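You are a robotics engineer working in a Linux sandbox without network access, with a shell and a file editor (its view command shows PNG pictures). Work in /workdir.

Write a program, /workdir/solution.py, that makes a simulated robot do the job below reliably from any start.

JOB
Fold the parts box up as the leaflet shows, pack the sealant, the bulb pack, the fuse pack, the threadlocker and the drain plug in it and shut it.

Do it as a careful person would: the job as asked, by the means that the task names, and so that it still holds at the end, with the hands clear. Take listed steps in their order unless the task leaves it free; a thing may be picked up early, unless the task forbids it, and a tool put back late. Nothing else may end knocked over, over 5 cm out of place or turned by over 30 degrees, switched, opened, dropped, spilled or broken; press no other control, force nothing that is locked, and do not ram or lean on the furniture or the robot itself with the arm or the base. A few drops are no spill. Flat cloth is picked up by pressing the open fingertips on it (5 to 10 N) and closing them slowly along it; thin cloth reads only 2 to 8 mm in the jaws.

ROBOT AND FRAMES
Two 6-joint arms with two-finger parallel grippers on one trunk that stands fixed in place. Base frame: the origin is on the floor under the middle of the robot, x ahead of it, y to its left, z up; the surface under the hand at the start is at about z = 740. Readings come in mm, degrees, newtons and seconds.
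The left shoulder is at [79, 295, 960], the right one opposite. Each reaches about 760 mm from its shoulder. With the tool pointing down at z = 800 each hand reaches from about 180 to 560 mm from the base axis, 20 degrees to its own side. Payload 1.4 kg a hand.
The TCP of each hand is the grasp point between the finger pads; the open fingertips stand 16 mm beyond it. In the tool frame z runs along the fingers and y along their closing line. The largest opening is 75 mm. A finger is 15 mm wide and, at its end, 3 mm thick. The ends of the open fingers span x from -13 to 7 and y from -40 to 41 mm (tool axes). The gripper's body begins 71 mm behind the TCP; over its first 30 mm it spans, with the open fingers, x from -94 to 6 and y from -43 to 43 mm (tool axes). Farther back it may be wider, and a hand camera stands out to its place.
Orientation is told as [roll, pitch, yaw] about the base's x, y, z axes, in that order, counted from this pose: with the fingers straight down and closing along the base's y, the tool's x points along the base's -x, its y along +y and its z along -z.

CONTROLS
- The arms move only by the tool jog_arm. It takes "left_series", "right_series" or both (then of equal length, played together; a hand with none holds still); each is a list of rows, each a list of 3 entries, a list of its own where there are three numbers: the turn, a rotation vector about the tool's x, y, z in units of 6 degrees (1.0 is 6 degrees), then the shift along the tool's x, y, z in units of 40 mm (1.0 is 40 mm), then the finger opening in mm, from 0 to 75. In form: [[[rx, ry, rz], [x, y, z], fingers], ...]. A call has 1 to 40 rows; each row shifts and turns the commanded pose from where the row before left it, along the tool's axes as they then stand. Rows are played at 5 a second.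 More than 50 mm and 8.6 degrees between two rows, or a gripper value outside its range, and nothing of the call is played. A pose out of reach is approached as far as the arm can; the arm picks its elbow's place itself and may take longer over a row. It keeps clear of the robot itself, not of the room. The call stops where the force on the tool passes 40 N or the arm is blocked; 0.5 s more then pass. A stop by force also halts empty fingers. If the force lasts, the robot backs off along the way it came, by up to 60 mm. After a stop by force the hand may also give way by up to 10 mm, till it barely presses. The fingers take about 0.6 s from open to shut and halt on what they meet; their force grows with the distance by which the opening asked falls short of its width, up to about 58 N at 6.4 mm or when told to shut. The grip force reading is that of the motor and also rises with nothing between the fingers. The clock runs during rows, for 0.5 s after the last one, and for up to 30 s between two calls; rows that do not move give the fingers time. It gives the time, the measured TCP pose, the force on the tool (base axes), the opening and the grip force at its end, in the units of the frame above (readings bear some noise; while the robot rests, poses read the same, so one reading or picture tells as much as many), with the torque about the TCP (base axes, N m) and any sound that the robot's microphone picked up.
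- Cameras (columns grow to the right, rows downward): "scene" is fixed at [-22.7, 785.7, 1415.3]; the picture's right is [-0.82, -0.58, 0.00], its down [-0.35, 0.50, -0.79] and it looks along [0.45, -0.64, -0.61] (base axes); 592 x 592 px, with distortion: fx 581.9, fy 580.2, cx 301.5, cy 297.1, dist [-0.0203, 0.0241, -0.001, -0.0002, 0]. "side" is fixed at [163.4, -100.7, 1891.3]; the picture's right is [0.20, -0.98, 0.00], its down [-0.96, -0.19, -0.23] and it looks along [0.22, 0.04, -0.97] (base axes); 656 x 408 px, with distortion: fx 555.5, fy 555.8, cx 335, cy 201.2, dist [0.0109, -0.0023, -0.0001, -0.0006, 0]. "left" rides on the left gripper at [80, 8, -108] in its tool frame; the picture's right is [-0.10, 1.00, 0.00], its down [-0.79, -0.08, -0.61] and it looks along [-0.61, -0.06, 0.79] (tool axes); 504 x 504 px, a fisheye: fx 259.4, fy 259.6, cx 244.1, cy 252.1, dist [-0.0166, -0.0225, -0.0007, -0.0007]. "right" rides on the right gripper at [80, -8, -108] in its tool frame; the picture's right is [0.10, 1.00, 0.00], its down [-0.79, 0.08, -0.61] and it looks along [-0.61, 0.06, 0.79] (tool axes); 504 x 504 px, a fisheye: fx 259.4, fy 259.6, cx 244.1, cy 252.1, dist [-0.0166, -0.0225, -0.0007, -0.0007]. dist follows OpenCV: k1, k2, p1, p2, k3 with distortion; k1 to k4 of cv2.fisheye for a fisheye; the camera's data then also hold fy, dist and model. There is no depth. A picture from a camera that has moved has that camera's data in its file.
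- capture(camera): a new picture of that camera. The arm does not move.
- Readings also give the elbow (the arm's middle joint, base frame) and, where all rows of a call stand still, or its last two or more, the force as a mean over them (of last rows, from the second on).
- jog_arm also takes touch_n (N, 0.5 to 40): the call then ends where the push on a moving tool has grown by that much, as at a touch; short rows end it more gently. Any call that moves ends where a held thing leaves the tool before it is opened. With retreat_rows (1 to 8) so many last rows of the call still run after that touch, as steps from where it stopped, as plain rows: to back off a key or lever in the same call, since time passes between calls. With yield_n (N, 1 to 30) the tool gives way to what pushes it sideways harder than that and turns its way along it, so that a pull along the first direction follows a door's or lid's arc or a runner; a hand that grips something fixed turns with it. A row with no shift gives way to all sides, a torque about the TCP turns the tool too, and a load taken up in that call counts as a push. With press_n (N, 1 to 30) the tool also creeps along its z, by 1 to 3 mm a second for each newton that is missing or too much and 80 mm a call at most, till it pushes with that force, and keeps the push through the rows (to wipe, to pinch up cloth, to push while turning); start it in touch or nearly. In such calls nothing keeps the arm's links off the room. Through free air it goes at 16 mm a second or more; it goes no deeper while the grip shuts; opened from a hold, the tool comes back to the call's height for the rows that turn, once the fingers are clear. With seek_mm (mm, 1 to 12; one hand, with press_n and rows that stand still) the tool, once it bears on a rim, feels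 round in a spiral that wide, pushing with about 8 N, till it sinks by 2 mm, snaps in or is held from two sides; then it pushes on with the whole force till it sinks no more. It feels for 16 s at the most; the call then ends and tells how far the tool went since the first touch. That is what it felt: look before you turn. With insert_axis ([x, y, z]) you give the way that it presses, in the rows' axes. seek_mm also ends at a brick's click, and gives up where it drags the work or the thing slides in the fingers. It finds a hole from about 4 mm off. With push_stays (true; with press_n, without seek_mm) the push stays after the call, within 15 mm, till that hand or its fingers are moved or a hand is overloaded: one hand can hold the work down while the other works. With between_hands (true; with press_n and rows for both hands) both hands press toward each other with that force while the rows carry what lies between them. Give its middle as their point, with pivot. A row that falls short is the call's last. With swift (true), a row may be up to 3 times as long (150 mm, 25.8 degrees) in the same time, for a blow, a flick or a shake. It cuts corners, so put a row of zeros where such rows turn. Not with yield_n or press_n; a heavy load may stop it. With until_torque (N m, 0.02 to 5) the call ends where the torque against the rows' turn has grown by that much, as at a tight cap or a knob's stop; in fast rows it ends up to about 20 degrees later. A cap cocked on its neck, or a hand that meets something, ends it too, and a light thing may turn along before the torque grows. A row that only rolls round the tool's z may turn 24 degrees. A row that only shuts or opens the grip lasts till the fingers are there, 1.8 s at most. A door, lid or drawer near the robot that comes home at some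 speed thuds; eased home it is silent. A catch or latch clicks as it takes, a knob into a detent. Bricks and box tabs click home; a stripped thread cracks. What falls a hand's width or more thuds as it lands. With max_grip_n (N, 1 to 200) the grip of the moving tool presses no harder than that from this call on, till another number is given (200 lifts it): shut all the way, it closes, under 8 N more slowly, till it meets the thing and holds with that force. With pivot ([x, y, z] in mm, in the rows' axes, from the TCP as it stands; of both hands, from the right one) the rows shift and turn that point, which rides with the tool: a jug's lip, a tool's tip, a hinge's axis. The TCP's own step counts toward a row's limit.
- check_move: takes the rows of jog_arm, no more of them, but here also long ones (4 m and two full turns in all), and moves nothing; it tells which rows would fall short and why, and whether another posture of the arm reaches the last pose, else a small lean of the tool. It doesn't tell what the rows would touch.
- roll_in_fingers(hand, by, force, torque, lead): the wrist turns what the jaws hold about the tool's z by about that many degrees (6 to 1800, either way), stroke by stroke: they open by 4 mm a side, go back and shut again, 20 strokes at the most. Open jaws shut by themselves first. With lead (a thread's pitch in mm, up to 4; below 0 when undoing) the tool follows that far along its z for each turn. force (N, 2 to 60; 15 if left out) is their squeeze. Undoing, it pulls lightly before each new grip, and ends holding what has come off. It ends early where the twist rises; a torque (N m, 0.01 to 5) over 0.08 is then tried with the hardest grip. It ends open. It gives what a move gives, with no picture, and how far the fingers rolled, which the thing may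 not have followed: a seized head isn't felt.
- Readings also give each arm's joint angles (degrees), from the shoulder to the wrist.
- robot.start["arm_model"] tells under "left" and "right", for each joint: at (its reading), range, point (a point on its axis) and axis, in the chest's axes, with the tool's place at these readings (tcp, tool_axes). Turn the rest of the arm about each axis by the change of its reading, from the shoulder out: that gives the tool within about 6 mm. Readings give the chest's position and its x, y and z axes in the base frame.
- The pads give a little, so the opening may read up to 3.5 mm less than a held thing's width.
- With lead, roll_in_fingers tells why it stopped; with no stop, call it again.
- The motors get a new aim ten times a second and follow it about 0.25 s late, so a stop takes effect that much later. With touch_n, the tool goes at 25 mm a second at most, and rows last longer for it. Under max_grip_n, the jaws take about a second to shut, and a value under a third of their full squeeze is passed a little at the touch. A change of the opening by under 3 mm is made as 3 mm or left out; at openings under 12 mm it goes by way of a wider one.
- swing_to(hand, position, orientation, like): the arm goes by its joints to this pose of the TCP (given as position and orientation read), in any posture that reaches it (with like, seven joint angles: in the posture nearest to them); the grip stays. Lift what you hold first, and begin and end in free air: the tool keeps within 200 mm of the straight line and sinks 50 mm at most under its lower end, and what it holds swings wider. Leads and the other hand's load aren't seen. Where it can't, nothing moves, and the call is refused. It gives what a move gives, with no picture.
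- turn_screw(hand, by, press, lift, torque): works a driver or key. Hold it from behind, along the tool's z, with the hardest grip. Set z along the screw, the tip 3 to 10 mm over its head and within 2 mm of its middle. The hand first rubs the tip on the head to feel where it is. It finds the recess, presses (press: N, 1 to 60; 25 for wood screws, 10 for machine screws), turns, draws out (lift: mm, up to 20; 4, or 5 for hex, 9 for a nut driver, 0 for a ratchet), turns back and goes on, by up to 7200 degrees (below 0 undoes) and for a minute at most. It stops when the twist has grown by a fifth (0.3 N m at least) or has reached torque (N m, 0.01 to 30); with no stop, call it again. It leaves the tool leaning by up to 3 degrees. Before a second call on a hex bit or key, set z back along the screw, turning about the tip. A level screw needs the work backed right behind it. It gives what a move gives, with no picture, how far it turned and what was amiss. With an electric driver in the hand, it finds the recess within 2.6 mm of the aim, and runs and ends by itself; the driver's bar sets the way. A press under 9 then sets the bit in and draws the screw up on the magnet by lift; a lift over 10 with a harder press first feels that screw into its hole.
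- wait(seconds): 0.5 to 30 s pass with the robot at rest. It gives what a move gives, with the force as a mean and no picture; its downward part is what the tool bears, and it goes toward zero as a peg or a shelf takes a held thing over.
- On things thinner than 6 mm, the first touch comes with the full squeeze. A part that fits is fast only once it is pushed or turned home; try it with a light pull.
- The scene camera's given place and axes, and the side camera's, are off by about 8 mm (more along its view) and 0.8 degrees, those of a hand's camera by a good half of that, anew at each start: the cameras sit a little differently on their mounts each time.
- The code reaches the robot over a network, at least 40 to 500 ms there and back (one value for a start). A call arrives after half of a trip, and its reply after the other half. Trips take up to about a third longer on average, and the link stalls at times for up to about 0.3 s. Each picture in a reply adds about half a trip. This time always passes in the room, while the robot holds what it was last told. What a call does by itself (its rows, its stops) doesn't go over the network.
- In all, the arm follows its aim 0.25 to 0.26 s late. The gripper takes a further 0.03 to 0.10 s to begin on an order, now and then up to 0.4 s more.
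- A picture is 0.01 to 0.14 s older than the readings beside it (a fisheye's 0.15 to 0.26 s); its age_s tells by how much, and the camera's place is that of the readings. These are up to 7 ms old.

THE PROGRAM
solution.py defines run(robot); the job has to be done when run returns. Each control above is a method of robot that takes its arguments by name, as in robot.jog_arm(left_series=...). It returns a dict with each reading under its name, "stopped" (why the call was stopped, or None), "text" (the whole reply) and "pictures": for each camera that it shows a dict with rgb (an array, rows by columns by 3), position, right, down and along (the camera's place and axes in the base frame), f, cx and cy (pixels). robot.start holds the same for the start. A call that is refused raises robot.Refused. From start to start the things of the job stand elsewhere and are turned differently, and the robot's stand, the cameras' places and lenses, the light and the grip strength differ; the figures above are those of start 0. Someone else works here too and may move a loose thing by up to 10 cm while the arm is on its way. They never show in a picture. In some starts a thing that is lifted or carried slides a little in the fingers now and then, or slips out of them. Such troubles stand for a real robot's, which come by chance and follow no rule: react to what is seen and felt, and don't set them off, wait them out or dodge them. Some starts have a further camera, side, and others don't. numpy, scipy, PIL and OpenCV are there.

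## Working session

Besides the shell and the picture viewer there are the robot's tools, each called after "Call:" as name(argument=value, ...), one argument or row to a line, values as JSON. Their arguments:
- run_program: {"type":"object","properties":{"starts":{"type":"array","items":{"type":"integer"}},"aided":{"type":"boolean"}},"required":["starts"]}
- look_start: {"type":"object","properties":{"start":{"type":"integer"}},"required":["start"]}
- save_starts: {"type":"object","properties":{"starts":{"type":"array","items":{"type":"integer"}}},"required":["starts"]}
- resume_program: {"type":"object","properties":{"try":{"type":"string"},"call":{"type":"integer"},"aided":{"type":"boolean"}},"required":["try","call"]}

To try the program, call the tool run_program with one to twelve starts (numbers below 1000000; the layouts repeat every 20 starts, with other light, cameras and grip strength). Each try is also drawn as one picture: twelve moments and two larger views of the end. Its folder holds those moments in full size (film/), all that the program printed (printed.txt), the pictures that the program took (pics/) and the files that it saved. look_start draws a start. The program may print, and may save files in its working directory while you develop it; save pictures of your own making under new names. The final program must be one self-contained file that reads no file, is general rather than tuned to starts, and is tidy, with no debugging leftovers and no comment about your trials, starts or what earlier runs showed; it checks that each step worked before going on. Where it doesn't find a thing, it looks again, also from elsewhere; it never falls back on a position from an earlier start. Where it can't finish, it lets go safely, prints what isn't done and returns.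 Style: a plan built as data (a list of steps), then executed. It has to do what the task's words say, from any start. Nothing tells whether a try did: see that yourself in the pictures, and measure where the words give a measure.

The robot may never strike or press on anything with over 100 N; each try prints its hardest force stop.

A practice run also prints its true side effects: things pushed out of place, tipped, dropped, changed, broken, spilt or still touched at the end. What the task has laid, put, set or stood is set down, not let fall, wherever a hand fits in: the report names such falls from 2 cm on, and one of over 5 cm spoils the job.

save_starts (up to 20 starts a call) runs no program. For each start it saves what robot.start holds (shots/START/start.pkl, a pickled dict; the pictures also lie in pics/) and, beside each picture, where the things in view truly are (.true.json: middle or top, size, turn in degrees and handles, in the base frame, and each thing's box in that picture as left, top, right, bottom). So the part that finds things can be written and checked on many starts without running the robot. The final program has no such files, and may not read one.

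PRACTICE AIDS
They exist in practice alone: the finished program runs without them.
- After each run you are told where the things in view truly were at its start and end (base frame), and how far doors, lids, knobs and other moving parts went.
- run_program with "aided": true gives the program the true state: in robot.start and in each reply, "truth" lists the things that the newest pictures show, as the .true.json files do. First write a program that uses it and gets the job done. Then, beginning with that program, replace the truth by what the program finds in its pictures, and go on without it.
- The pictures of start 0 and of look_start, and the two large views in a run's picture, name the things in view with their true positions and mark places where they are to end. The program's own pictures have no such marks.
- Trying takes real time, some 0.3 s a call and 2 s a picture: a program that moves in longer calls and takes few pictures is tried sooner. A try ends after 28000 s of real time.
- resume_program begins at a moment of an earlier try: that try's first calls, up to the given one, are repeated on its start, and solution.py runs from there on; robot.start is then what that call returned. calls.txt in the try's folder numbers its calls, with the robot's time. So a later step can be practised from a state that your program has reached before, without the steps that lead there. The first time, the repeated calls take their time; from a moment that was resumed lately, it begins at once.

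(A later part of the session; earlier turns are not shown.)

```bash
cd /workdir/dev && python3 -c "
import pickle
log=pickle.load(open('../runs/006_start0/log.pkl','rb'))
print(log[7][2]['text']); print([k for k in log[7][2]])
"; python3 show.py - side,scene 0 31 500
```

```text
clock: 18.2
left_position: [379.1, 186.4, 758.6]
left_orientation: [-1.0, -20.8, -83.3]
left_contact_force: [-5.1, 3.0, 20.5]
left_moment: [0.15, 0.1, -0.02]
left_grip_width: 0.0
left_finger_force: 40.1
left_joint angles: [16.6, 30.1, 0.0, 120.9, 21.3, 70.6, -65.5]
left_elbow: [206.0, 255.9, 1188.1]
right_position: [248.1, 2.9, 823.2]
right_orientation: [-21.9, 1.9, 88.3]
right_contact_force: [0.7, 1.5, 1.0]
right_moment: [-0.01, 0.02, 0.0]
right_grip_width: 0.0
right_finger_force: 44.6
right_joint angles: [70.1, 31.3, 0.0, 105.1, 38.3, 111.3, -19.5]
right_elbow: [113.0, -151.8, 1186.0]
right hand out of reach, approached as far as the arm can: row 30 (row 30: the arm would meet the robot's body; short by 7.0 mm and 1.0 degrees)
right joints allow a turn about the tool's z of: [140.0, -10.0]
chest position: [-0.2, -0.2, 960.0]
chest axes: [[1.0, 0.0, 0.0003], [0.0, 1.0, 0.0001], [-0.0003, -0.0001, 1.0]]
['stopped', 'text', 'clock', 'left_position', 'left_orientation', 'left_contact_force', 'left_moment', 'left_grip_width', 'left_finger_force', 'left_joint angles', 'left_elbow', 'right_position', 'right_orientation', 'right_contact_force', 'right_moment', 'right_grip_width', 'right_finger_force', 'right_joint angles', 'right_elbow', 'right hand out of reach, approached as far as the arm can', "right joints allow a turn about the tool's z of", 'chest position', 'chest axes', 'truth', 'pictures']
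```

View /workdir/v/m.png

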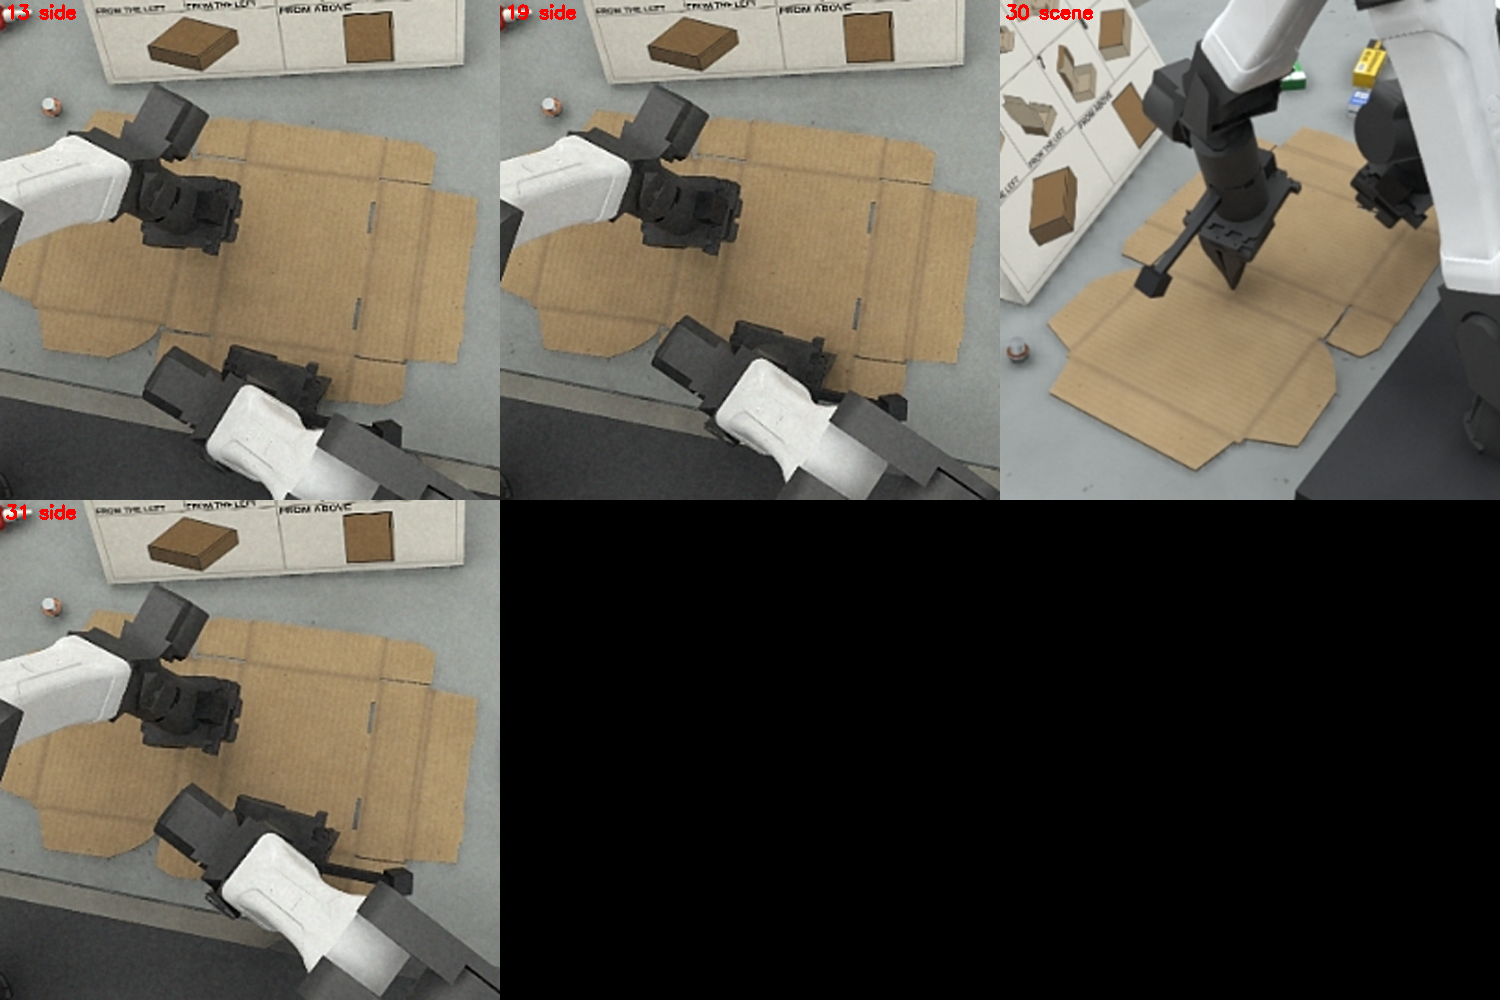

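```bash
cd /workdir/dev && python3 - <<'EOF'
s=open('bot.py').read()
s=s.replace("""            if r['stopped']:
                print('STOP',r['stopped'])""","""            for key in list(r):
                if 'out of reach' in key: raise RuntimeError(key+str(r[key]))
            if r['stopped']:
                print('STOP',r['stopped'])""")
open('bot.py','w').write(s)
EOF
cat > /workdir/solution.py <<'EOF'
import sys; sys.path.insert(0,'/workdir/dev')
from bot import *
def run(robot):
    b=X(robot)
    try:
        L,R='left','right'
        b.mv(L,tool([10,120,60],-90,20),0,joint=True,say=0)
        b.mv(L,tool([10,120,8],-90,20),step=15,say=0)
        b.mv(L,tool([10,120,-10],-90,20),step=5)
        t=lambda x,z,r=0:tool([x,-30,z],90,0,r)
        b.mv(R,t(-140,60),0,joint=True,say=0)
        b.mv(R,[t(-163,30),t(-163,8)],step=15,say=0)
        b.mv(R,t(-163,-2),step=3)
        for x in (-156,-150,-144): b.mv(R,t(x,-1),step=3)
        b.look('right','side')
        for x,z in ((-143,3),(-142,8),(-138,13),(-130,18),(-120,25)):
            b.mv(R,t(x,z),step=3);b.look('right')
        b.look('scene','side')
        for x,z in ((-108,40),):
            b.mv(R,t(x,z),step=5);b.look('right')
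        b.mv(R,t(-160,35),step=10);b.look('right','scene')
    finally: b.save()
EOF
```

```text
(no output)
```

Call:
run_program(
  starts=[0],
  aided=true,
)

```text
start 0: the program ran to its end; ended at 37 s after 28 calls; force stops 0; side effects: kit box back is still touched; picture: runs/007_start0/film.png
truly, at the start (base frame, mm): parts box middle [379.0, 64.0, 741.0], turned 3.0 degrees; sealant middle [486.0, -311.0, 751.0], turned 105.0 degrees; parts box inside top [379.0, 66.0, 743.0], turned 3.0 degrees; bulb pack middle [421.0, -202.0, 751.0], turned 12.0 degrees; fuse pack middle [570.0, -217.0, 749.0], turned -45.0 degrees; threadlocker middle [595.0, 478.0, 750.0], turned -70.0 degrees; drain plug middle [497.0, 384.0, 751.0], turned 11.0 degrees; parts box back wall middle [373.0, 172.0, 741.0], turned to -0.0 degrees (shut 90.0, open 0.0); parts box lid middle [367.0, 275.0, 741.0], turned to 0.0 degrees (shut 90.0, open 0.0); parts box left lid wing middle [250.0, 272.0, 741.0], turned to 0.0 degrees (shut 90.0, open 0.0); parts box left back ear middle [245.0, 164.0, 741.0], turned to 0.0 degrees (shut 90.0, open 0.0); parts box lid flap middle [362.0, 373.0, 741.0], turned to 0.0 degrees (shut 90.0, open 0.0); parts box right lid wing middle [484.0, 285.0, 741.0], turned to 0.0 degrees (shut 90.0, open 0.0); parts box right back ear middle [501.0, 179.0, 741.0], turned to 0.0 degrees (shut 90.0, open 0.0); parts box left side middle [251.0, 57.0, 741.0], turned to 0.0 degrees (shut 90.0, open 0.0); parts box right side middle [507.0, 71.0, 741.0], turned to 0.0 degrees (shut 90.0, open 0.0)
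truly, at the end (base frame, mm): parts box middle [382.0, 63.0, 742.0], turned 4.0 degrees; sealant middle [486.0, -311.0, 751.0], turned 105.0 degrees; parts box inside top [381.0, 65.0, 743.0], turned 4.0 degrees; bulb pack middle [421.0, -202.0, 751.0], turned 12.0 degrees; fuse pack middle [570.0, -217.0, 749.0], turned -45.0 degrees; threadlocker middle [595.0, 478.0, 750.0], turned -70.0 degrees; drain plug middle [497.0, 384.0, 751.0], turned 11.0 degrees; parts box back wall middle [374.0, 171.0, 741.0], turned to -0.0 degrees (shut 90.0, open 0.0); parts box left side middle [254.0, 55.0, 742.0], turned to 1.3 degrees (shut 90.0, open 0.0); parts box lid middle [368.0, 274.0, 742.0], turned to 0.0 degrees (shut 90.0, open 0.0); parts box left front ear middle [261.0, -52.0, 742.0], turned to -0.0 degrees (shut 90.0, open 0.0); parts box right back ear middle [502.0, 179.0, 742.0], turned to 0.3 degrees (shut 90.0, open 0.0); parts box left back ear middle [247.0, 162.0, 742.0], turned to 0.2 degrees (shut 90.0, open 0.0); parts box right lid wing middle [485.0, 285.0, 742.0], turned to 0.0 degrees (shut 90.0, open 0.0); parts box left lid wing middle [250.0, 270.0, 742.0], turned to 0.0 degrees (shut 90.0, open 0.0); parts box right side middle [509.0, 72.0, 742.0], turned to 0.0 degrees (shut 90.0, open 0.0)
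truly, parts that move: parts box back wall turns from 90 (shut) to 0 (open) degrees: -0 at the start, -0 to 0.1 on the way, -0 at the end; parts box lid turns from 90 (shut) to 0 (open) degrees: 0 at the start, 0 to 0 on the way, 0 at the end; parts box left lid wing turns from 90 (shut) to 0 (open) degrees: 0 at the start, 0 to 0 on the way, 0 at the end; parts box left back ear turns from 90 (shut) to 0 (open) degrees: 0 at the start, 0 to 0.2 on the way, 0.2 at the end; parts box lid flap turns from 90 (shut) to 0 (open) degrees: 0 at the start, 0 to 0 on the way, -0 at the end; parts box right lid wing turns from 90 (shut) to 0 (open) degrees: 0 at the start, 0 to 0 on the way, 0 at the end; parts box right back ear turns from 90 (shut) to 0 (open) degrees: 0 at the start, 0 to 0.3 on the way, 0.3 at the end; parts box left side turns from 90 (shut) to 0 (open) degrees: 0 at the start, 0 to 1.3 on the way, 1.3 at the end
3 l want [ 10. 120. -10.] is [  8.4 119.3   0.9] F [-4.6  1.4 12.1] w 0.0 
6 r want [-163.  -30.   -2.] is [-164.6  -30.3   -1.1] F [2.1 0.9 3.6] w 0.0 
7 r want [-156.  -30.   -1.] is [-157.8  -30.4   -0.3] F [-1.8 -3.6  1.8] w 0.0 
8 r want [-150.  -30.   -1.] is [-155.5  -29.5   -0.9] F [-4.  -3.4 -0.1] w 0.0 
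9 r want [-144.  -30.   -1.] is [-153.9  -30.4   -1. ] F [-4.  -5.6  2. ] w 0.0 
   # 11 {} ([380.0, 64.0, 741.0], 3.0, 0)
12 r want [-143.  -30.    3.] is [-152.5  -31.     1.5] F [-2.1 -0.9 -1.6] w 0.0 
   # 13 {'LS': 1} ([381.0, 64.0, 742.0], 4.0, 0)
14 r want [-142.  -30.    8.] is [-148.5  -31.7    5.2] F [ 0.3  0.6 -1.9] w 0.0 
   # 15 {'LS': 1} ([381.0, 63.0, 742.0], 4.0, 0)
16 r want [-138.  -30.   13.] is [-141.3  -29.1   12.3] F [-1.4 -0.8 -1.6] w 0.0 
   # 17 {'LS': 1} ([381.0, 63.0, 742.0], 4.0, 0)
18 r want [-130.  -30.   18.] is [-133.   -30.1   15.5] F [-0.6 -1.8 -1. ] w 0.0 
   # 19 {'LS': 1} ([382.0, 63.0, 742.0], 4.0, 0)
20 r want [-120.  -30.   25.] is [-121.1  -30.1   23.7] F [-2.8 -2.9  0. ] w 0.0 
   # 21 {'LS': 1} ([382.0, 63.0, 742.0], 4.0, 0)
   # 23 {'LS': 1} ([382.0, 63.0, 742.0], 4.0, 0)
24 r want [-108.  -30.   40.] is [-108.9  -31.5   38. ] F [-0.6 -1.1 -2. ] w 0.0 
   # 25 {'LS': 1} ([382.0, 63.0, 742.0], 4.0, 0)
26 r want [-160.  -30.   35.] is [-162.4  -29.3   32.1] F [ 3.2  3.9 -0.7] w 0.0 
   # 28 {'LS': 1} ([382.0, 63.0, 742.0], 4.0, 0)
```

```bash
cd /workdir/dev && python3 - <<'EOF'
s=open('bot.py').read()
s=s.replace("app(inv(s.B)@s.des[h],[1,0,16]) if h in s.des else '', 'is',s.tip(h)","app(inv(s.B)@s.des[h],s.at[h]) if h in s.des else '', 'is',s.tip(h,s.at[h])").replace("s.des={};s.sg={}","s.des={};s.sg={};s.at={h:(1,0,16) for h in SIDE}")
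open('bot.py','w').write(s)
EOF
cat > /workdir/solution.py <<'EOF'
import sys; sys.path.insert(0,'/workdir/dev')
from bot import *
def run(robot):
    b=X(robot)
    try:
        L,R='left','right'
        b.mv(L,tool([0,50,60],-90,20),0,joint=True,say=0)
        b.mv(L,tool([0,50,8],-90,20),step=15,say=0)
        b.mv(L,tool([0,50,-15],-90,20),step=5)
        b.at[R]=(1,-39,16)
        t=lambda y,z,r=40:tool([-10,y,z],0,0,r,at=b.at[R])
        b.mv(R,t(-203,80),75,joint=True,say=0)
        b.mv(R,[t(-203,30),t(-203,8)],step=15,say=0)
        b.mv(R,t(-203,-3),step=3)
        for y in (-194,-186,-178): b.mv(R,t(y,-2),step=3)
        b.look('right','side')
        for y,z in ((-177,3),(-175,8),(-170,13),(-165,20),(-160,40),(-140,70),(-110,85),(-85,90)):
            b.mv(R,t(y,z),step=4);b.look('right')
        b.look('scene','side')
        b.mv(R,t(-200,90),step=10);b.look('right','scene')
        b.wait(10);b.look('right')
    finally: b.save()
EOF
```

```text
(no output)
```

Call:
run_program(
  starts=[0],
  aided=true,
)

```text
start 0: the program ran to its end; ended at 52 s after 34 calls; force stops 0; side effects: kit box is still touched; picture: runs/008_start0/film.png
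truly, at the start (base frame, mm): parts box middle [379.0, 64.0, 741.0], turned 3.0 degrees; sealant middle [486.0, -311.0, 751.0], turned 105.0 degrees; parts box inside top [379.0, 66.0, 743.0], turned 3.0 degrees; bulb pack middle [421.0, -202.0, 751.0], turned 12.0 degrees; fuse pack middle [570.0, -217.0, 749.0], turned -45.0 degrees; threadlocker middle [595.0, 478.0, 750.0], turned -70.0 degrees; drain plug middle [497.0, 384.0, 751.0], turned 11.0 degrees; parts box back wall middle [373.0, 172.0, 741.0], turned to -0.0 degrees (shut 90.0, open 0.0); parts box lid middle [367.0, 275.0, 741.0], turned to 0.0 degrees (shut 90.0, open 0.0); parts box left lid wing middle [250.0, 272.0, 741.0], turned to 0.0 degrees (shut 90.0, open 0.0); parts box left back ear middle [245.0, 164.0, 741.0], turned to 0.0 degrees (shut 90.0, open 0.0); parts box lid flap middle [362.0, 373.0, 741.0], turned to 0.0 degrees (shut 90.0, open 0.0); parts box right lid wing middle [484.0, 285.0, 741.0], turned to 0.0 degrees (shut 90.0, open 0.0); parts box right back ear middle [501.0, 179.0, 741.0], turned to 0.0 degrees (shut 90.0, open 0.0); parts box left side middle [251.0, 57.0, 741.0], turned to 0.0 degrees (shut 90.0, open 0.0); parts box right side middle [507.0, 71.0, 741.0], turned to 0.0 degrees (shut 90.0, open 0.0)
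truly, at the end (base frame, mm): parts box middle [380.0, 63.0, 741.0], turned 3.0 degrees; sealant middle [486.0, -311.0, 751.0], turned 105.0 degrees; parts box inside top [380.0, 65.0, 743.0], turned 3.0 degrees; bulb pack middle [421.0, -202.0, 751.0], turned 12.0 degrees; fuse pack middle [570.0, -217.0, 749.0], turned -45.0 degrees; threadlocker middle [595.0, 478.0, 750.0], turned -70.0 degrees; drain plug middle [497.0, 384.0, 751.0], turned 11.0 degrees; parts box back wall middle [374.0, 171.0, 741.0], turned to 0.0 degrees (shut 90.0, open 0.0); parts box inner wall middle [389.0, -104.0, 742.0], turned to -0.0 degrees (shut 90.0, open 0.0); parts box wall top middle [388.0, -75.0, 742.0], turned to -0.0 degrees (shut 90.0, open 0.0); parts box right back ear middle [502.0, 177.0, 741.0], turned to 0.0 degrees (shut 90.0, open 0.0); parts box right side middle [508.0, 70.0, 741.0], turned to 0.0 degrees (shut 90.0, open 0.0); parts box left back ear middle [247.0, 164.0, 741.0], turned to 0.0 degrees (shut 90.0, open 0.0); parts box left side middle [252.0, 56.0, 741.0], turned to 0.0 degrees (shut 90.0, open 0.0); parts box front wall middle [386.0, -45.0, 742.0], turned to 0.0 degrees (shut 90.0, open 0.0); parts box lid middle [369.0, 274.0, 741.0], turned to -0.0 degrees (shut 90.0, open 0.0)
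truly, parts that move: parts box back wall turns from 90 (shut) to 0 (open) degrees: -0 at the start, -0 to -0 on the way, 0 at the end; parts box lid turns from 90 (shut) to 0 (open) degrees: 0 at the start, 0 to 0 on the way, -0 at the end; parts box left lid wing turns from 90 (shut) to 0 (open) degrees: 0 at the start, 0 to 0 on the way, 0 at the end; parts box left back ear turns from 90 (shut) to 0 (open) degrees: 0 at the start, 0 to 0 on the way, 0 at the end; parts box lid flap turns from 90 (shut) to 0 (open) degrees: 0 at the start, 0 to 0 on the way, 0 at the end; parts box right lid wing turns from 90 (shut) to 0 (open) degrees: 0 at the start, 0 to 0 on the way, 0 at the end; parts box right back ear turns from 90 (shut) to 0 (open) degrees: 0 at the start, 0 to 0 on the way, 0 at the end; parts box left side turns from 90 (shut) to 0 (open) degrees: 0 at the start, 0 to 0 on the way, 0 at the end
3 l want [  0.  50. -15.] is [-1.2 49.6  1.2] F [-4.2  3.3 15.3] w 0.0 
6 r want [ -10. -203.   -3.] is [ -12.3 -201.    -1.8] F [ 0.  -0.9  3. ] w 74.8 
7 r want [ -10. -194.   -2.] is [ -12.4 -193.    -1.7] F [ 1.  -0.7  1.9] w 75.1 
8 r want [ -10. -186.   -2.] is [ -11.8 -190.8   -1.8] F [-5.4 -2.6  3. ] w 75.1 
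9 r want [ -10. -178.   -2.] is [  -8.1 -190.1   -1.8] F [-2.1 -6.7  5.2] w 75.1 
   # 11 {} ([379.0, 64.0, 741.0], 3.0, 0)
12 r want [ -10. -177.    3.] is [  -9.2 -190.2   -1.1] F [ 0.7 -4.3 -0.1] w 75.1 
   # 13 {} ([379.0, 64.0, 741.0], 3.0, 0)
14 r want [ -10. -175.    8.] is [ -12.7 -180.1    4.4] F [ 0.5 -0.5 -0.7] w 75.1 
   # 15 {} ([379.0, 64.0, 741.0], 3.0, 0)
16 r want [ -10. -170.   13.] is [ -10.4 -172.9   10.7] F [ 2.3 -0.4 -2.6] w 75.1 
   # 17 {} ([379.0, 64.0, 741.0], 3.0, 0)
18 r want [ -10. -165.   20.] is [  -8.4 -167.8   17.6] F [ 0.1 -0.1 -1.2] w 75.1 
   # 19 {} ([380.0, 64.0, 741.0], 3.0, 0)
20 r want [ -10. -160.   40.] is [  -9.6 -162.6   37.4] F [-0.8  0.8 -1.7] w 75.1 
   # 21 {} ([380.0, 64.0, 741.0], 3.0, 0)
22 r want [ -10. -140.   70.] is [  -8.8 -141.1   67.2] F [ 0.3 -1.5 -2.6] w 75.1 
   # 23 {} ([380.0, 64.0, 741.0], 3.0, 0)
24 r want [ -10. -110.   85.] is [  -9.8 -109.1   83.1] F [-1.5 -0.9 -2.3] w 75.1 
   # 25 {} ([380.0, 63.0, 741.0], 3.0, 0)
26 r want [-10. -85.  90.] is [ -9.8 -85.1  90. ] F [-3.9 -2.  -0.4] w 75.1 
   # 27 {} ([380.0, 63.0, 741.0], 3.0, 0)
   # 29 {} ([380.0, 63.0, 741.0], 3.0, 0)
30 r want [ -10. -200.   90.] is [ -10.9 -200.1   88.4] F [ 3.5  0.4 -1.2] w 75.1 
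   # 32 {} ([380.0, 63.0, 741.0], 3.0, 0)
   # 34 {} ([380.0, 63.0, 741.0], 3.0, 0)
```

```bash
cat > /workdir/solution.py <<'EOF'
import sys; sys.path.insert(0,'/workdir/dev')
from bot import *
def run(robot):
    b=X(robot)
    try:
        L,R='left','right'
        b.mv(L,tool([0,50,60],-90,20),0,joint=True,say=0)
        b.mv(L,tool([0,50,8],-90,20),step=15,say=0)
        b.mv(L,tool([0,50,-25],-90,20),step=5)
        b.at[R]=(1,-39,16)
        b.mv(R,tool([0,-203,80],at=b.at[R]),75,joint=True,say=0)
        for roll,push in ((15,12),(25,12),(15,25),(25,25),(40,25),(55,25)):
            print('roll',roll,'push',push)
            t=lambda y,z,r=roll:tool([0,y,z],0,0,r,at=b.at[R])
            b.mv(R,[t(-203,30),t(-203,8)],step=15,say=0)
            b.mv(R,t(-203,-4),step=3,say=0)
            b.mv(R,t(-192+push,-4),step=3)
            b.mv(R,t(-192+push,4),step=1,say=1);b.look('right')
            b.mv(R,t(-192+push,15),step=2,say=0);b.look('right')
            b.mv(R,[t(-210,15),t(-210,50),t(-185,50,15),t(-185,0,15),t(-185,30,15)],step=20,say=0)
    finally: b.save()
EOF
```

```text
(no output)
```

Call:
run_program(
  starts=[0],
  aided=true,
)

```text
start 0: the program ran to its end; ended at 100 s after 52 calls; force stops 0; side effects: kit box is still touched; picture: runs/009_start0/film.png
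truly, at the start (base frame, mm): parts box middle [379.0, 64.0, 741.0], turned 3.0 degrees; sealant middle [486.0, -311.0, 751.0], turned 105.0 degrees; parts box inside top [379.0, 66.0, 743.0], turned 3.0 degrees; bulb pack middle [421.0, -202.0, 751.0], turned 12.0 degrees; fuse pack middle [570.0, -217.0, 749.0], turned -45.0 degrees; threadlocker middle [595.0, 478.0, 750.0], turned -70.0 degrees; drain plug middle [497.0, 384.0, 751.0], turned 11.0 degrees; parts box back wall middle [373.0, 172.0, 741.0], turned to -0.0 degrees (shut 90.0, open 0.0); parts box lid middle [367.0, 275.0, 741.0], turned to 0.0 degrees (shut 90.0, open 0.0); parts box left lid wing middle [250.0, 272.0, 741.0], turned to 0.0 degrees (shut 90.0, open 0.0); parts box left back ear middle [245.0, 164.0, 741.0], turned to 0.0 degrees (shut 90.0, open 0.0); parts box lid flap middle [362.0, 373.0, 741.0], turned to 0.0 degrees (shut 90.0, open 0.0); parts box right lid wing middle [484.0, 285.0, 741.0], turned to 0.0 degrees (shut 90.0, open 0.0); parts box right back ear middle [501.0, 179.0, 741.0], turned to 0.0 degrees (shut 90.0, open 0.0); parts box left side middle [251.0, 57.0, 741.0], turned to 0.0 degrees (shut 90.0, open 0.0); parts box right side middle [507.0, 71.0, 741.0], turned to 0.0 degrees (shut 90.0, open 0.0)
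truly, at the end (base frame, mm): parts box middle [382.0, 61.0, 741.0], turned 3.0 degrees; sealant middle [486.0, -311.0, 751.0], turned 105.0 degrees; parts box inside top [382.0, 63.0, 743.0], turned 3.0 degrees; bulb pack middle [425.0, -186.0, 751.0], turned 11.0 degrees; fuse pack middle [570.0, -217.0, 749.0], turned -45.0 degrees; threadlocker middle [595.0, 478.0, 750.0], turned -70.0 degrees; drain plug middle [497.0, 384.0, 751.0], turned 11.0 degrees; parts box back wall middle [377.0, 169.0, 741.0], turned to 0.0 degrees (shut 90.0, open 0.0); parts box wall top middle [389.0, -77.0, 742.0], turned to -0.0 degrees (shut 90.0, open 0.0); parts box inner wall middle [391.0, -106.0, 742.0], turned to 0.0 degrees (shut 90.0, open 0.0); parts box front wall middle [388.0, -47.0, 742.0], turned to 0.0 degrees (shut 90.0, open 0.0); parts box right back ear middle [505.0, 175.0, 742.0], turned to 0.0 degrees (shut 90.0, open 0.0); parts box right side middle [510.0, 68.0, 742.0], turned to 0.0 degrees (shut 90.0, open 0.0); parts box left back ear middle [249.0, 162.0, 742.0], turned to 0.0 degrees (shut 90.0, open 0.0); parts box left side middle [254.0, 55.0, 742.0], turned to 0.0 degrees (shut 90.0, open 0.0); parts box left front ear middle [260.0, -52.0, 742.0], turned to -0.0 degrees (shut 90.0, open 0.0)
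truly, parts that move: parts box back wall turns from 90 (shut) to 0 (open) degrees: -0 at the start, -0 to -0 on the way, 0 at the end; parts box lid turns from 90 (shut) to 0 (open) degrees: 0 at the start, 0 to 0 on the way, -0 at the end; parts box left lid wing turns from 90 (shut) to 0 (open) degrees: 0 at the start, 0 to 0 on the way, 0 at the end; parts box left back ear turns from 90 (shut) to 0 (open) degrees: 0 at the start, 0 to 0 on the way, 0 at the end; parts box lid flap turns from 90 (shut) to 0 (open) degrees: 0 at the start, 0 to 0 on the way, 0 at the end; parts box right lid wing turns from 90 (shut) to 0 (open) degrees: 0 at the start, 0 to 0 on the way, 0 at the end; parts box right back ear turns from 90 (shut) to 0 (open) degrees: 0 at the start, 0 to 0 on the way, 0 at the end; parts box left side turns from 90 (shut) to 0 (open) degrees: 0 at the start, 0 to 0 on the way, 0 at the end
3 l want [  0.  50. -25.] is [-2.  49.7  0.7] F [-2.4  3.3 21.7] w 0.0 
roll 15 push 12
7 r want [   0. -180.   -4.] is [  -1.9 -191.4   -2.4] F [-3.1 -5.1  3. ] w 75.1 
8 r want [   0. -180.    4.] is [  -1.6 -191.2    0.4] F [-0.1 -2.7 -1.3] w 75.1 
   # 9 {'FW': 1} ([380.0, 64.0, 741.0], 3.0, 0)
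   # 11 {'IW': 1, 'WT': 1} ([380.0, 63.0, 741.0], 3.0, 0)
roll 25 push 12
15 r want [   0. -180.   -4.] is [   0.6 -191.3   -2.4] F [-3.1 -5.6  5.3] w 75.1 
16 r want [   0. -180.    4.] is [   0.8 -191.2   -0.6] F [ 0.3 -3.3 -1.9] w 75.1 
   # 17 {'IW': 1, 'WT': 1, 'FW': 1} ([380.0, 63.0, 741.0], 3.0, 0)
   # 19 {'IW': 2, 'WT': 2, 'FW': 5} ([380.0, 63.0, 741.0], 3.0, 0)
roll 15 push 25
23 r want [   0. -167.   -4.] is [  -0.6 -191.2   -2.5] F [-4.2 -7.8  2.8] w 75.1 
24 r want [   0. -167.    4.] is [   0.2 -191.    -0.4] F [ 0.1 -5.5 -2.2] w 75.1 
   # 25 {'IW': 1, 'WT': 1, 'FW': 1} ([380.0, 63.0, 741.0], 3.0, 0)
   # 27 {'IW': 2, 'WT': 3, 'FW': 5} ([381.0, 63.0, 741.0], 3.0, 0)
roll 25 push 25
31 r want [   0. -167.   -4.] is [   0.5 -191.3   -2.2] F [-4.  -6.4  5.4] w 75.1 
32 r want [   0. -167.    4.] is [   0.8 -191.2   -1.5] F [ 1.  -6.2 -1.5] w 75.1 
   # 33 {'IW': 1, 'WT': 1} ([381.0, 62.0, 741.0], 3.0, 0)
   # 35 {'IW': 2, 'WT': 2, 'FW': 4} ([381.0, 62.0, 741.0], 3.0, 0)
roll 40 push 25
39 r want [   0. -167.   -4.] is [   4.1 -181.8   -1.9] F [-3.3 -7.2  5.8] w 75.1 
40 r want [   0. -167.    4.] is [   2.6 -176.    -0.7] F [ 3.2 -1.8 -3.1] w 75.1 
   # 41 {'IW': 3, 'WT': 4, 'FW': 7} ([381.0, 62.0, 741.0], 3.0, 0)
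   # 43 {'IW': 5, 'WT': 6, 'FW': 11} ([382.0, 62.0, 741.0], 3.0, 0)
roll 55 push 25
47 r want [   0. -167.   -4.] is [   3.2 -166.9    1.8] F [-0.8 -2.   2. ] w 74.8 
48 r want [   0. -167.    4.] is [  -1.8 -165.     3.2] F [ 2.8 -0.3 -1.9] w 75.1 
   # 49 {} ([382.0, 61.0, 741.0], 3.0, 0)
   # 51 {} ([382.0, 61.0, 741.0], 3.0, 0)
```

```bash
cat > /workdir/solution.py <<'EOF'
import sys; sys.path.insert(0,'/workdir/dev')
from bot import *
def run(robot):
    b=X(robot)
    try:
        L,R='left','right'
        b.mv(L,tool([30,70,60],-90,35),0,joint=True,say=0)
        b.mv(L,tool([30,70,8],-90,35),step=15,say=0)
        b.mv(L,tool([30,70,-25],-90,35),step=5)
        b.at[R]=(1,39,16)
        t=lambda x,z,r=15:tool([x,-30,z],90,0,-r,at=b.at[R])
        b.mv(R,t(-140,60,0),75,joint=True,say=0)
        b.mv(R,[t(-161,30,8),t(-161,8)],step=15,say=0)
        b.mv(R,t(-161,-4),step=3,say=0)
        b.mv(R,t(-135,-4),step=3)
        b.mv(R,t(-135,12),step=1.5);b.look('right','side')
        b.mv(R,t(-125,15),step=3);b.look('right','side')
        b.at[R]=(1,0,16)
        b.mv(R,tool([-100,-30,70],90,0,0),step=8,say=0);b.look('right')
    finally: b.save()
EOF
```

```text
(no output)
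```

Call:
run_program(
  starts=[0],
  aided=true,
)

```text
start 0: the program ran to its end; ended at 29 s after 15 calls; force stops 0; side effects: kit box is still touched; picture: runs/010_start0/film.png
truly, at the start (base frame, mm): parts box middle [379.0, 64.0, 741.0], turned 3.0 degrees; sealant middle [486.0, -311.0, 751.0], turned 105.0 degrees; parts box inside top [379.0, 66.0, 743.0], turned 3.0 degrees; bulb pack middle [421.0, -202.0, 751.0], turned 12.0 degrees; fuse pack middle [570.0, -217.0, 749.0], turned -45.0 degrees; threadlocker middle [595.0, 478.0, 750.0], turned -70.0 degrees; drain plug middle [497.0, 384.0, 751.0], turned 11.0 degrees; parts box back wall middle [373.0, 172.0, 741.0], turned to -0.0 degrees (shut 90.0, open 0.0); parts box lid middle [367.0, 275.0, 741.0], turned to 0.0 degrees (shut 90.0, open 0.0); parts box left lid wing middle [250.0, 272.0, 741.0], turned to 0.0 degrees (shut 90.0, open 0.0); parts box left back ear middle [245.0, 164.0, 741.0], turned to 0.0 degrees (shut 90.0, open 0.0); parts box lid flap middle [362.0, 373.0, 741.0], turned to 0.0 degrees (shut 90.0, open 0.0); parts box right lid wing middle [484.0, 285.0, 741.0], turned to 0.0 degrees (shut 90.0, open 0.0); parts box right back ear middle [501.0, 179.0, 741.0], turned to 0.0 degrees (shut 90.0, open 0.0); parts box left side middle [251.0, 57.0, 741.0], turned to 0.0 degrees (shut 90.0, open 0.0); parts box right side middle [507.0, 71.0, 741.0], turned to 0.0 degrees (shut 90.0, open 0.0)
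truly, at the end (base frame, mm): parts box middle [387.0, 55.0, 741.0], turned 4.0 degrees; sealant middle [486.0, -311.0, 751.0], turned 105.0 degrees; parts box inside top [387.0, 57.0, 743.0], turned 4.0 degrees; bulb pack middle [421.0, -202.0, 751.0], turned 12.0 degrees; fuse pack middle [570.0, -217.0, 749.0], turned -45.0 degrees; threadlocker middle [595.0, 478.0, 750.0], turned -70.0 degrees; drain plug middle [497.0, 384.0, 751.0], turned 11.0 degrees; parts box back wall middle [380.0, 164.0, 742.0], turned to 0.0 degrees (shut 90.0, open 0.0); parts box left side middle [259.0, 47.0, 742.0], turned to 0.1 degrees (shut 90.0, open 0.0); parts box right back ear middle [508.0, 171.0, 742.0], turned to 0.0 degrees (shut 90.0, open 0.0); parts box left front ear middle [266.0, -60.0, 742.0], turned to 0.0 degrees (shut 90.0, open 0.0); parts box right side middle [515.0, 64.0, 742.0], turned to 0.0 degrees (shut 90.0, open 0.0); parts box lid middle [374.0, 266.0, 742.0], turned to -0.0 degrees (shut 90.0, open 0.0); parts box left back ear middle [252.0, 155.0, 742.0], turned to 0.0 degrees (shut 90.0, open 0.0); parts box right lid wing middle [491.0, 277.0, 742.0], turned to 0.0 degrees (shut 90.0, open 0.0); parts box front wall middle [394.0, -53.0, 742.0], turned to -0.0 degrees (shut 90.0, open 0.0)
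truly, parts that move: parts box back wall turns from 90 (shut) to 0 (open) degrees: -0 at the start, -0 to -0 on the way, 0 at the end; parts box lid turns from 90 (shut) to 0 (open) degrees: 0 at the start, 0 to 0 on the way, -0 at the end; parts box left lid wing turns from 90 (shut) to 0 (open) degrees: 0 at the start, 0 to 0 on the way, 0 at the end; parts box left back ear turns from 90 (shut) to 0 (open) degrees: 0 at the start, 0 to 0 on the way, 0 at the end; parts box lid flap turns from 90 (shut) to 0 (open) degrees: 0 at the start, 0 to 0 on the way, 0 at the end; parts box right lid wing turns from 90 (shut) to 0 (open) degrees: 0 at the start, 0 to 0 on the way, 0 at the end; parts box right back ear turns from 90 (shut) to 0 (open) degrees: 0 at the start, 0 to 0 on the way, 0 at the end; parts box left side turns from 90 (shut) to 0 (open) degrees: 0 at the start, 0 to 0.1 on the way, 0.1 at the end
3 l want [ 30.  70. -25.] is [30.6 66.1  1.2] F [-5.8  5.5 20.6] w 0.0 
7 r want [-135.  -30.   -4.] is [-148.4  -32.6   -1.1] F [-5.3 -4.2  2.3] w 75.1 
8 r want [-135.  -30.   12.] is [-138.7  -28.3   10.3] F [-1.1 -1.7 -1.2] w 75.1 
   # 10 {} ([387.0, 56.0, 741.0], 4.0, 0)
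11 r want [-125.  -30.   15.] is [-127.   -26.7   15.3] F [-2.6 -4.2  0.4] w 75.1 
   # 13 {} ([387.0, 56.0, 741.0], 4.0, 0)
   # 15 {} ([387.0, 55.0, 741.0], 4.0, 0)
```

```bash
cat > /workdir/solution.py <<'EOF'
import sys; sys.path.insert(0,'/workdir/dev')
from bot import *
def run(robot):
    b=X(robot)
    try:
        L,R='left','right'
        b.mv(L,tool([30,0,60],0,0),75,joint=True,say=0)
        b.mv(L,tool([30,0,8],0,0),step=15,say=0)
        b.mv(L,tool([30,0,-25],0,0),step=5);b.look('side')
        b.at[R]=(1,39,16)
        t=lambda x,z,r=20:tool([x,-5,z],90,0,-r,at=b.at[R])
        b.mv(R,t(-150,60,0),75,joint=True,say=0)
        b.mv(R,[t(-160,30,8),t(-160,8,16)],step=15,say=0)
        b.mv(R,t(-160,-4,16),step=3,say=0)
        b.mv(R,t(-135,-4),step=3);b.look('right')
        b.mv(R,t(-133,5),step=1.5);b.look('right')
        b.mv(R,t(-130,12),step=1.5);b.look('right','side')
        b.mv(R,t(-125,15),step=3);b.look('right','side')
    finally: b.save()
EOF
```

```text
(no output)
```

Call:
run_program(
  starts=[0],
  aided=true,
)

```text
start 0: the program crashed; ended at 12 s after 5 calls; force stops 0; side effects: kit box is still touched; picture: runs/011_start0/film.png
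truly, at the start (base frame, mm): parts box middle [379.0, 64.0, 741.0], turned 3.0 degrees; sealant middle [486.0, -311.0, 751.0], turned 105.0 degrees; parts box inside top [379.0, 66.0, 743.0], turned 3.0 degrees; bulb pack middle [421.0, -202.0, 751.0], turned 12.0 degrees; fuse pack middle [570.0, -217.0, 749.0], turned -45.0 degrees; threadlocker middle [595.0, 478.0, 750.0], turned -70.0 degrees; drain plug middle [497.0, 384.0, 751.0], turned 11.0 degrees; parts box back wall middle [373.0, 172.0, 741.0], turned to -0.0 degrees (shut 90.0, open 0.0); parts box lid middle [367.0, 275.0, 741.0], turned to 0.0 degrees (shut 90.0, open 0.0); parts box left lid wing middle [250.0, 272.0, 741.0], turned to 0.0 degrees (shut 90.0, open 0.0); parts box left back ear middle [245.0, 164.0, 741.0], turned to 0.0 degrees (shut 90.0, open 0.0); parts box lid flap middle [362.0, 373.0, 741.0], turned to 0.0 degrees (shut 90.0, open 0.0); parts box right lid wing middle [484.0, 285.0, 741.0], turned to 0.0 degrees (shut 90.0, open 0.0); parts box right back ear middle [501.0, 179.0, 741.0], turned to 0.0 degrees (shut 90.0, open 0.0); parts box left side middle [251.0, 57.0, 741.0], turned to 0.0 degrees (shut 90.0, open 0.0); parts box right side middle [507.0, 71.0, 741.0], turned to 0.0 degrees (shut 90.0, open 0.0)
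truly, at the end (base frame, mm): parts box middle [379.0, 64.0, 741.0], turned 3.0 degrees; sealant middle [486.0, -311.0, 751.0], turned 105.0 degrees; parts box inside top [379.0, 66.0, 743.0], turned 3.0 degrees; bulb pack middle [421.0, -202.0, 751.0], turned 12.0 degrees; fuse pack middle [570.0, -217.0, 749.0], turned -45.0 degrees; threadlocker middle [595.0, 478.0, 750.0], turned -70.0 degrees; drain plug middle [497.0, 384.0, 751.0], turned 11.0 degrees; parts box right side middle [507.0, 71.0, 741.0], turned to 0.0 degrees (shut 90.0, open 0.0); parts box back wall middle [373.0, 172.0, 741.0], turned to 0.0 degrees (shut 90.0, open 0.0); parts box front wall middle [385.0, -44.0, 742.0], turned to -0.0 degrees (shut 90.0, open 0.0); parts box wall top middle [387.0, -74.0, 742.0], turned to -0.0 degrees (shut 90.0, open 0.0); parts box inner wall middle [388.0, -103.0, 742.0], turned to -0.0 degrees (shut 90.0, open 0.0); parts box right back ear middle [501.0, 179.0, 741.0], turned to 0.0 degrees (shut 90.0, open 0.0); parts box right front ear middle [513.0, -36.0, 742.0], turned to -0.0 degrees (shut 90.0, open 0.0); parts box left side middle [251.0, 57.0, 741.0], turned to 0.0 degrees (shut 90.0, open 0.0); parts box left front ear middle [257.0, -50.0, 742.0], turned to -0.0 degrees (shut 90.0, open 0.0)
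truly, parts that move: parts box back wall turns from 90 (shut) to 0 (open) degrees: -0 at the start, -0 to -0 on the way, 0 at the end; parts box lid turns from 90 (shut) to 0 (open) degrees: 0 at the start, 0 to 0 on the way, 0 at the end; parts box left lid wing turns from 90 (shut) to 0 (open) degrees: 0 at the start, 0 to 0 on the way, 0 at the end; parts box left back ear turns from 90 (shut) to 0 (open) degrees: 0 at the start, 0 to 0 on the way, 0 at the end; parts box lid flap turns from 90 (shut) to 0 (open) degrees: 0 at the start, 0 to 0 on the way, 0 at the end; parts box right lid wing turns from 90 (shut) to 0 (open) degrees: 0 at the start, 0 to 0 on the way, 0 at the end; parts box right back ear turns from 90 (shut) to 0 (open) degrees: 0 at the start, 0 to 0 on the way, 0 at the end; parts box left side turns from 90 (shut) to 0 (open) degrees: 0 at the start, 0 to 0 on the way, 0 at the end
3 l want [ 30.  -0. -25.] is [29.2 -1.7 -0.6] F [-0.8 -0.1 11.4] w 75.1 
   # 4 {} ([379.0, 64.0, 741.0], 3.0, 0)
Traceback (most recent call last):
  File "solution.py", line 12, in run
    b.mv(R,t(-150,60,0),75,joint=True,say=0)
    ~~~~^^^^^^^^^^^^^^^^^^^^^^^^^^^^^^^^^^^^
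  File "/workdir/dev/bot.py", line 101, in mv
    r=s.play({h:s.plan(h,Ts,g,step,turn,comp,joint)},quiet=True,**k)
  File "/workdir/dev/bot.py", line 37, in play
    if 'out of reach' in key: raise RuntimeError(key+str(r[key]))
                              ^^^^^^^^^^^^^^^^^^^^^^^^^^^^^^^^^^^
RuntimeError: right hand out of reach, approached as far as the arm canrow 20 (row 20: the arm would meet the other arm; short by 9.0 mm and 1.0 degrees)
```

```bash
cat > /workdir/solution.py <<'EOF'
import sys,re; sys.path.insert(0,'/workdir/dev')
from bot import *
def run(robot):
    b=Bot(robot);rng=np.random.default_rng(1);D=[]
    b.goj('left',P([330,300,900],[0,0,0]));b.goj('right',P([330,-300,900],[0,0,0]))
    def rnd(h,x,y,z):
        while True:
            a=rng.uniform(0,360);t=rng.uniform(0,50)
            R=rz(a)@rx(t)@rz(-a)@rz(rng.uniform(-180,180))@R0
            T=T_(R,[rng.uniform(*x),rng.uniform(*y),rng.uniform(*z)])
            if ik(h,T)[1]>4: return T
    def jp(h,T,n):
        qa,qb=ik(h,b.cmd[h])[0],ik(h,T)[0]
        return [fk(h,qa+(qb-qa)*i/n) for i in range(1,n+1)]
    sh=lambda T,d:T_(T[:3,:3],T[:3,3]+d)
    while len(D)<900:
        paths={}
        if len(D)%3:
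            c=rng.uniform([260,-120,760],[450,120,820]);d=np.array([rng.uniform(-1,1),1,0]);d/=np.linalg.norm(d)
            for h,s in SIDE.items():
                T=rnd(h,(c[0]-1,c[0]),(c[1]-1,c[1]),(755,840))
                line=[sh(T,s*d*(170-5*k)) for k in range(34)]
                paths[h]=jp(h,line[0],6)+line
        else:
            h=['left','right'][len(D)%2]
            T=rnd(h,(299,300),(-250,250),(750,900))
            line=[sh(T,[-6*k,0,0]) for k in range(34)]
            paths[h]=jp(h,line[0],6)+line
        n=min(next((i for i,T in enumerate(p) if ik(h,T)[1]<1),40) for h,p in paths.items())
        if n<25: continue
        paths={h:p[:n] for h,p in paths.items()}
        try: r=robot.check_move(**{h+'_series':b.rows(h,p,[0]*n) for h,p in paths.items()})
        except robot.Refused as e: print(e);continue
        D.append((paths,r['text']))
        if len(D)<7: print(r['text'][-330:])
    pickle.dump(D,open('probe.pkl','wb'))
EOF
```

```text
(no output)
```

Call:
run_program(
  starts=[4],
)

```text
start 4: the program ran to its end; ended at 450 s after 902 calls; force stops 0; side effects: none; picture: runs/012_start4/film.png
truly, at the start (base frame, mm): parts box middle [482.0, 3.0, 741.0], turned -2.0 degrees; sealant middle [426.0, -310.0, 751.0], turned -28.0 degrees; parts box inside top [482.0, 5.0, 743.0], turned -2.0 degrees; bulb pack middle [319.0, -212.0, 751.0], turned -124.0 degrees; fuse pack middle [498.0, -396.0, 749.0], turned 148.0 degrees; threadlocker middle [237.0, 324.0, 750.0], turned -104.0 degrees; drain plug middle [349.0, 532.0, 751.0], turned -120.0 degrees; parts box left back ear middle [358.0, 115.0, 741.0], turned to 0.0 degrees (shut 90.0, open 0.0); parts box left lid wing middle [372.0, 222.0, 741.0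], turned to 0.0 degrees (shut 90.0, open 0.0); parts box left side middle [354.0, 7.0, 741.0], turned to 0.0 degrees (shut 90.0, open 0.0); parts box left front ear middle [351.0, -100.0, 741.0], turned to -0.0 degrees (shut 90.0, open 0.0); parts box back wall middle [486.0, 111.0, 741.0], turned to -0.0 degrees (shut 90.0, open 0.0); parts box lid middle [489.0, 214.0, 741.0], turned to 0.0 degrees (shut 90.0, open 0.0); parts box inner wall middle [477.0, -164.0, 741.0], turned to -0.0 degrees (shut 90.0, open 0.0); parts box wall top middle [478.0, -135.0, 741.0], turned to -0.0 degrees (shut 90.0, open 0.0); parts box front wall middle [479.0, -105.0, 741.0], turned to -0.0 degrees (shut 90.0, open 0.0)
truly, at the end (base frame, mm): parts box middle [482.0, 3.0, 741.0], turned -2.0 degrees; sealant middle [426.0, -310.0, 751.0], turned -28.0 degrees; parts box inside top [482.0, 5.0, 743.0], turned -2.0 degrees; bulb pack middle [319.0, -212.0, 751.0], turned -124.0 degrees; fuse pack middle [498.0, -396.0, 749.0], turned 148.0 degrees; threadlocker middle [237.0, 324.0, 750.0], turned -104.0 degrees; drain plug middle [349.0, 532.0, 751.0], turned -120.0 degrees; parts box left lid wing middle [372.0, 222.0, 741.0], turned to 0.0 degrees (shut 90.0, open 0.0); parts box lid flap middle [492.0, 313.0, 741.0], turned to 0.0 degrees (shut 90.0, open 0.0); parts box lid middle [489.0, 214.0, 741.0], turned to 0.0 degrees (shut 90.0, open 0.0); parts box left back ear middle [358.0, 115.0, 741.0], turned to 0.0 degrees (shut 90.0, open 0.0); parts box inner wall middle [477.0, -164.0, 741.0], turned to -0.0 degrees (shut 90.0, open 0.0); parts box left front ear middle [351.0, -100.0, 741.0], turned to -0.0 degrees (shut 90.0, open 0.0); parts box wall top middle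 [478.0, -135.0, 741.0], turned to -0.0 degrees (shut 90.0, open 0.0); parts box back wall middle [486.0, 111.0, 741.0], turned to -0.0 degrees (shut 90.0, open 0.0); parts box front wall middle [479.0, -105.0, 741.0], turned to -0.0 degrees (shut 90.0, open 0.0)
truly, parts that move: parts box left back ear turns from 90 (shut) to 0 (open) degrees: 0 at the start, 0 to 0 on the way, 0 at the end; parts box left lid wing turns from 90 (shut) to 0 (open) degrees: 0 at the start, 0 to 0 on the way, 0 at the end; parts box left side turns from 90 (shut) to 0 (open) degrees: 0 at the start, 0 to 0 on the way, 0 at the end; parts box left front ear turns from 90 (shut) to 0 (open) degrees: -0 at the start, -0 to -0 on the way, -0 at the end; parts box back wall turns from 90 (shut) to 0 (open) degrees: -0 at the start, -0 to -0 on the way, -0 at the end; parts box lid turns from 90 (shut) to 0 (open) degrees: 0 at the start, 0 to 0 on the way, 0 at the end; parts box inner wall turns from 90 (shut) to 0 (open) degrees: -0 at the start, -0 to -0 on the way, -0 at the end; parts box wall top turns from 90 (shut) to 0 (open) degrees: -0 at the start, -0 to -0 on the way, -0 at the end
1 left [330. 300. 900.] -> [329.3, 298.8, 899.9] [0.2, 0.9, 0.2] F [5.0, -1.5, 0.6] w 75.0 
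2 right [ 330. -300.  900.] -> [332.0, -299.3, 905.2] [-0.1, -0.7, -0.2] F [0.6, 0.5, 1.4] w 75.0 
left hand would fall short: row 14, 15, 16, 17, 18, 19, 20, 21, 22, 23, 24, 25, 26, 27, 28, 29, 30, 31, 32, 33, 34, 35, 36, 37, 38, 39, 40 (row 14: the arm would meet the robot's body; short by 3.0 mm and 0.0 degrees; no clear posture reaches the last pose from here)
every row is in reach
right hand would fall short: row 6, 7, 8, 9, 10, 11, 12, 13, 14, 15, 16, 17, 18, 19, 20, 21, 22, 23, 24 (row 6: the arm would meet the robot's body; short by 35.0 mm and 16.0 degrees; another posture of the arm reaches the last pose)
right hand would fall short: row 11, 12, 13, 14, 15, 16, 17, 18, 19, 20, 21, 22, 23, 24, 25, 26, 27, 28, 29, 30, 31, 32, 33, 34, 35, 36, 37, 38, 39, 40 (row 11: the arm would meet the robot's body; short by 5.0 mm and 0.0 degrees; no clear posture reaches the last pose from here)
every row is in reach
every row is in reach
```

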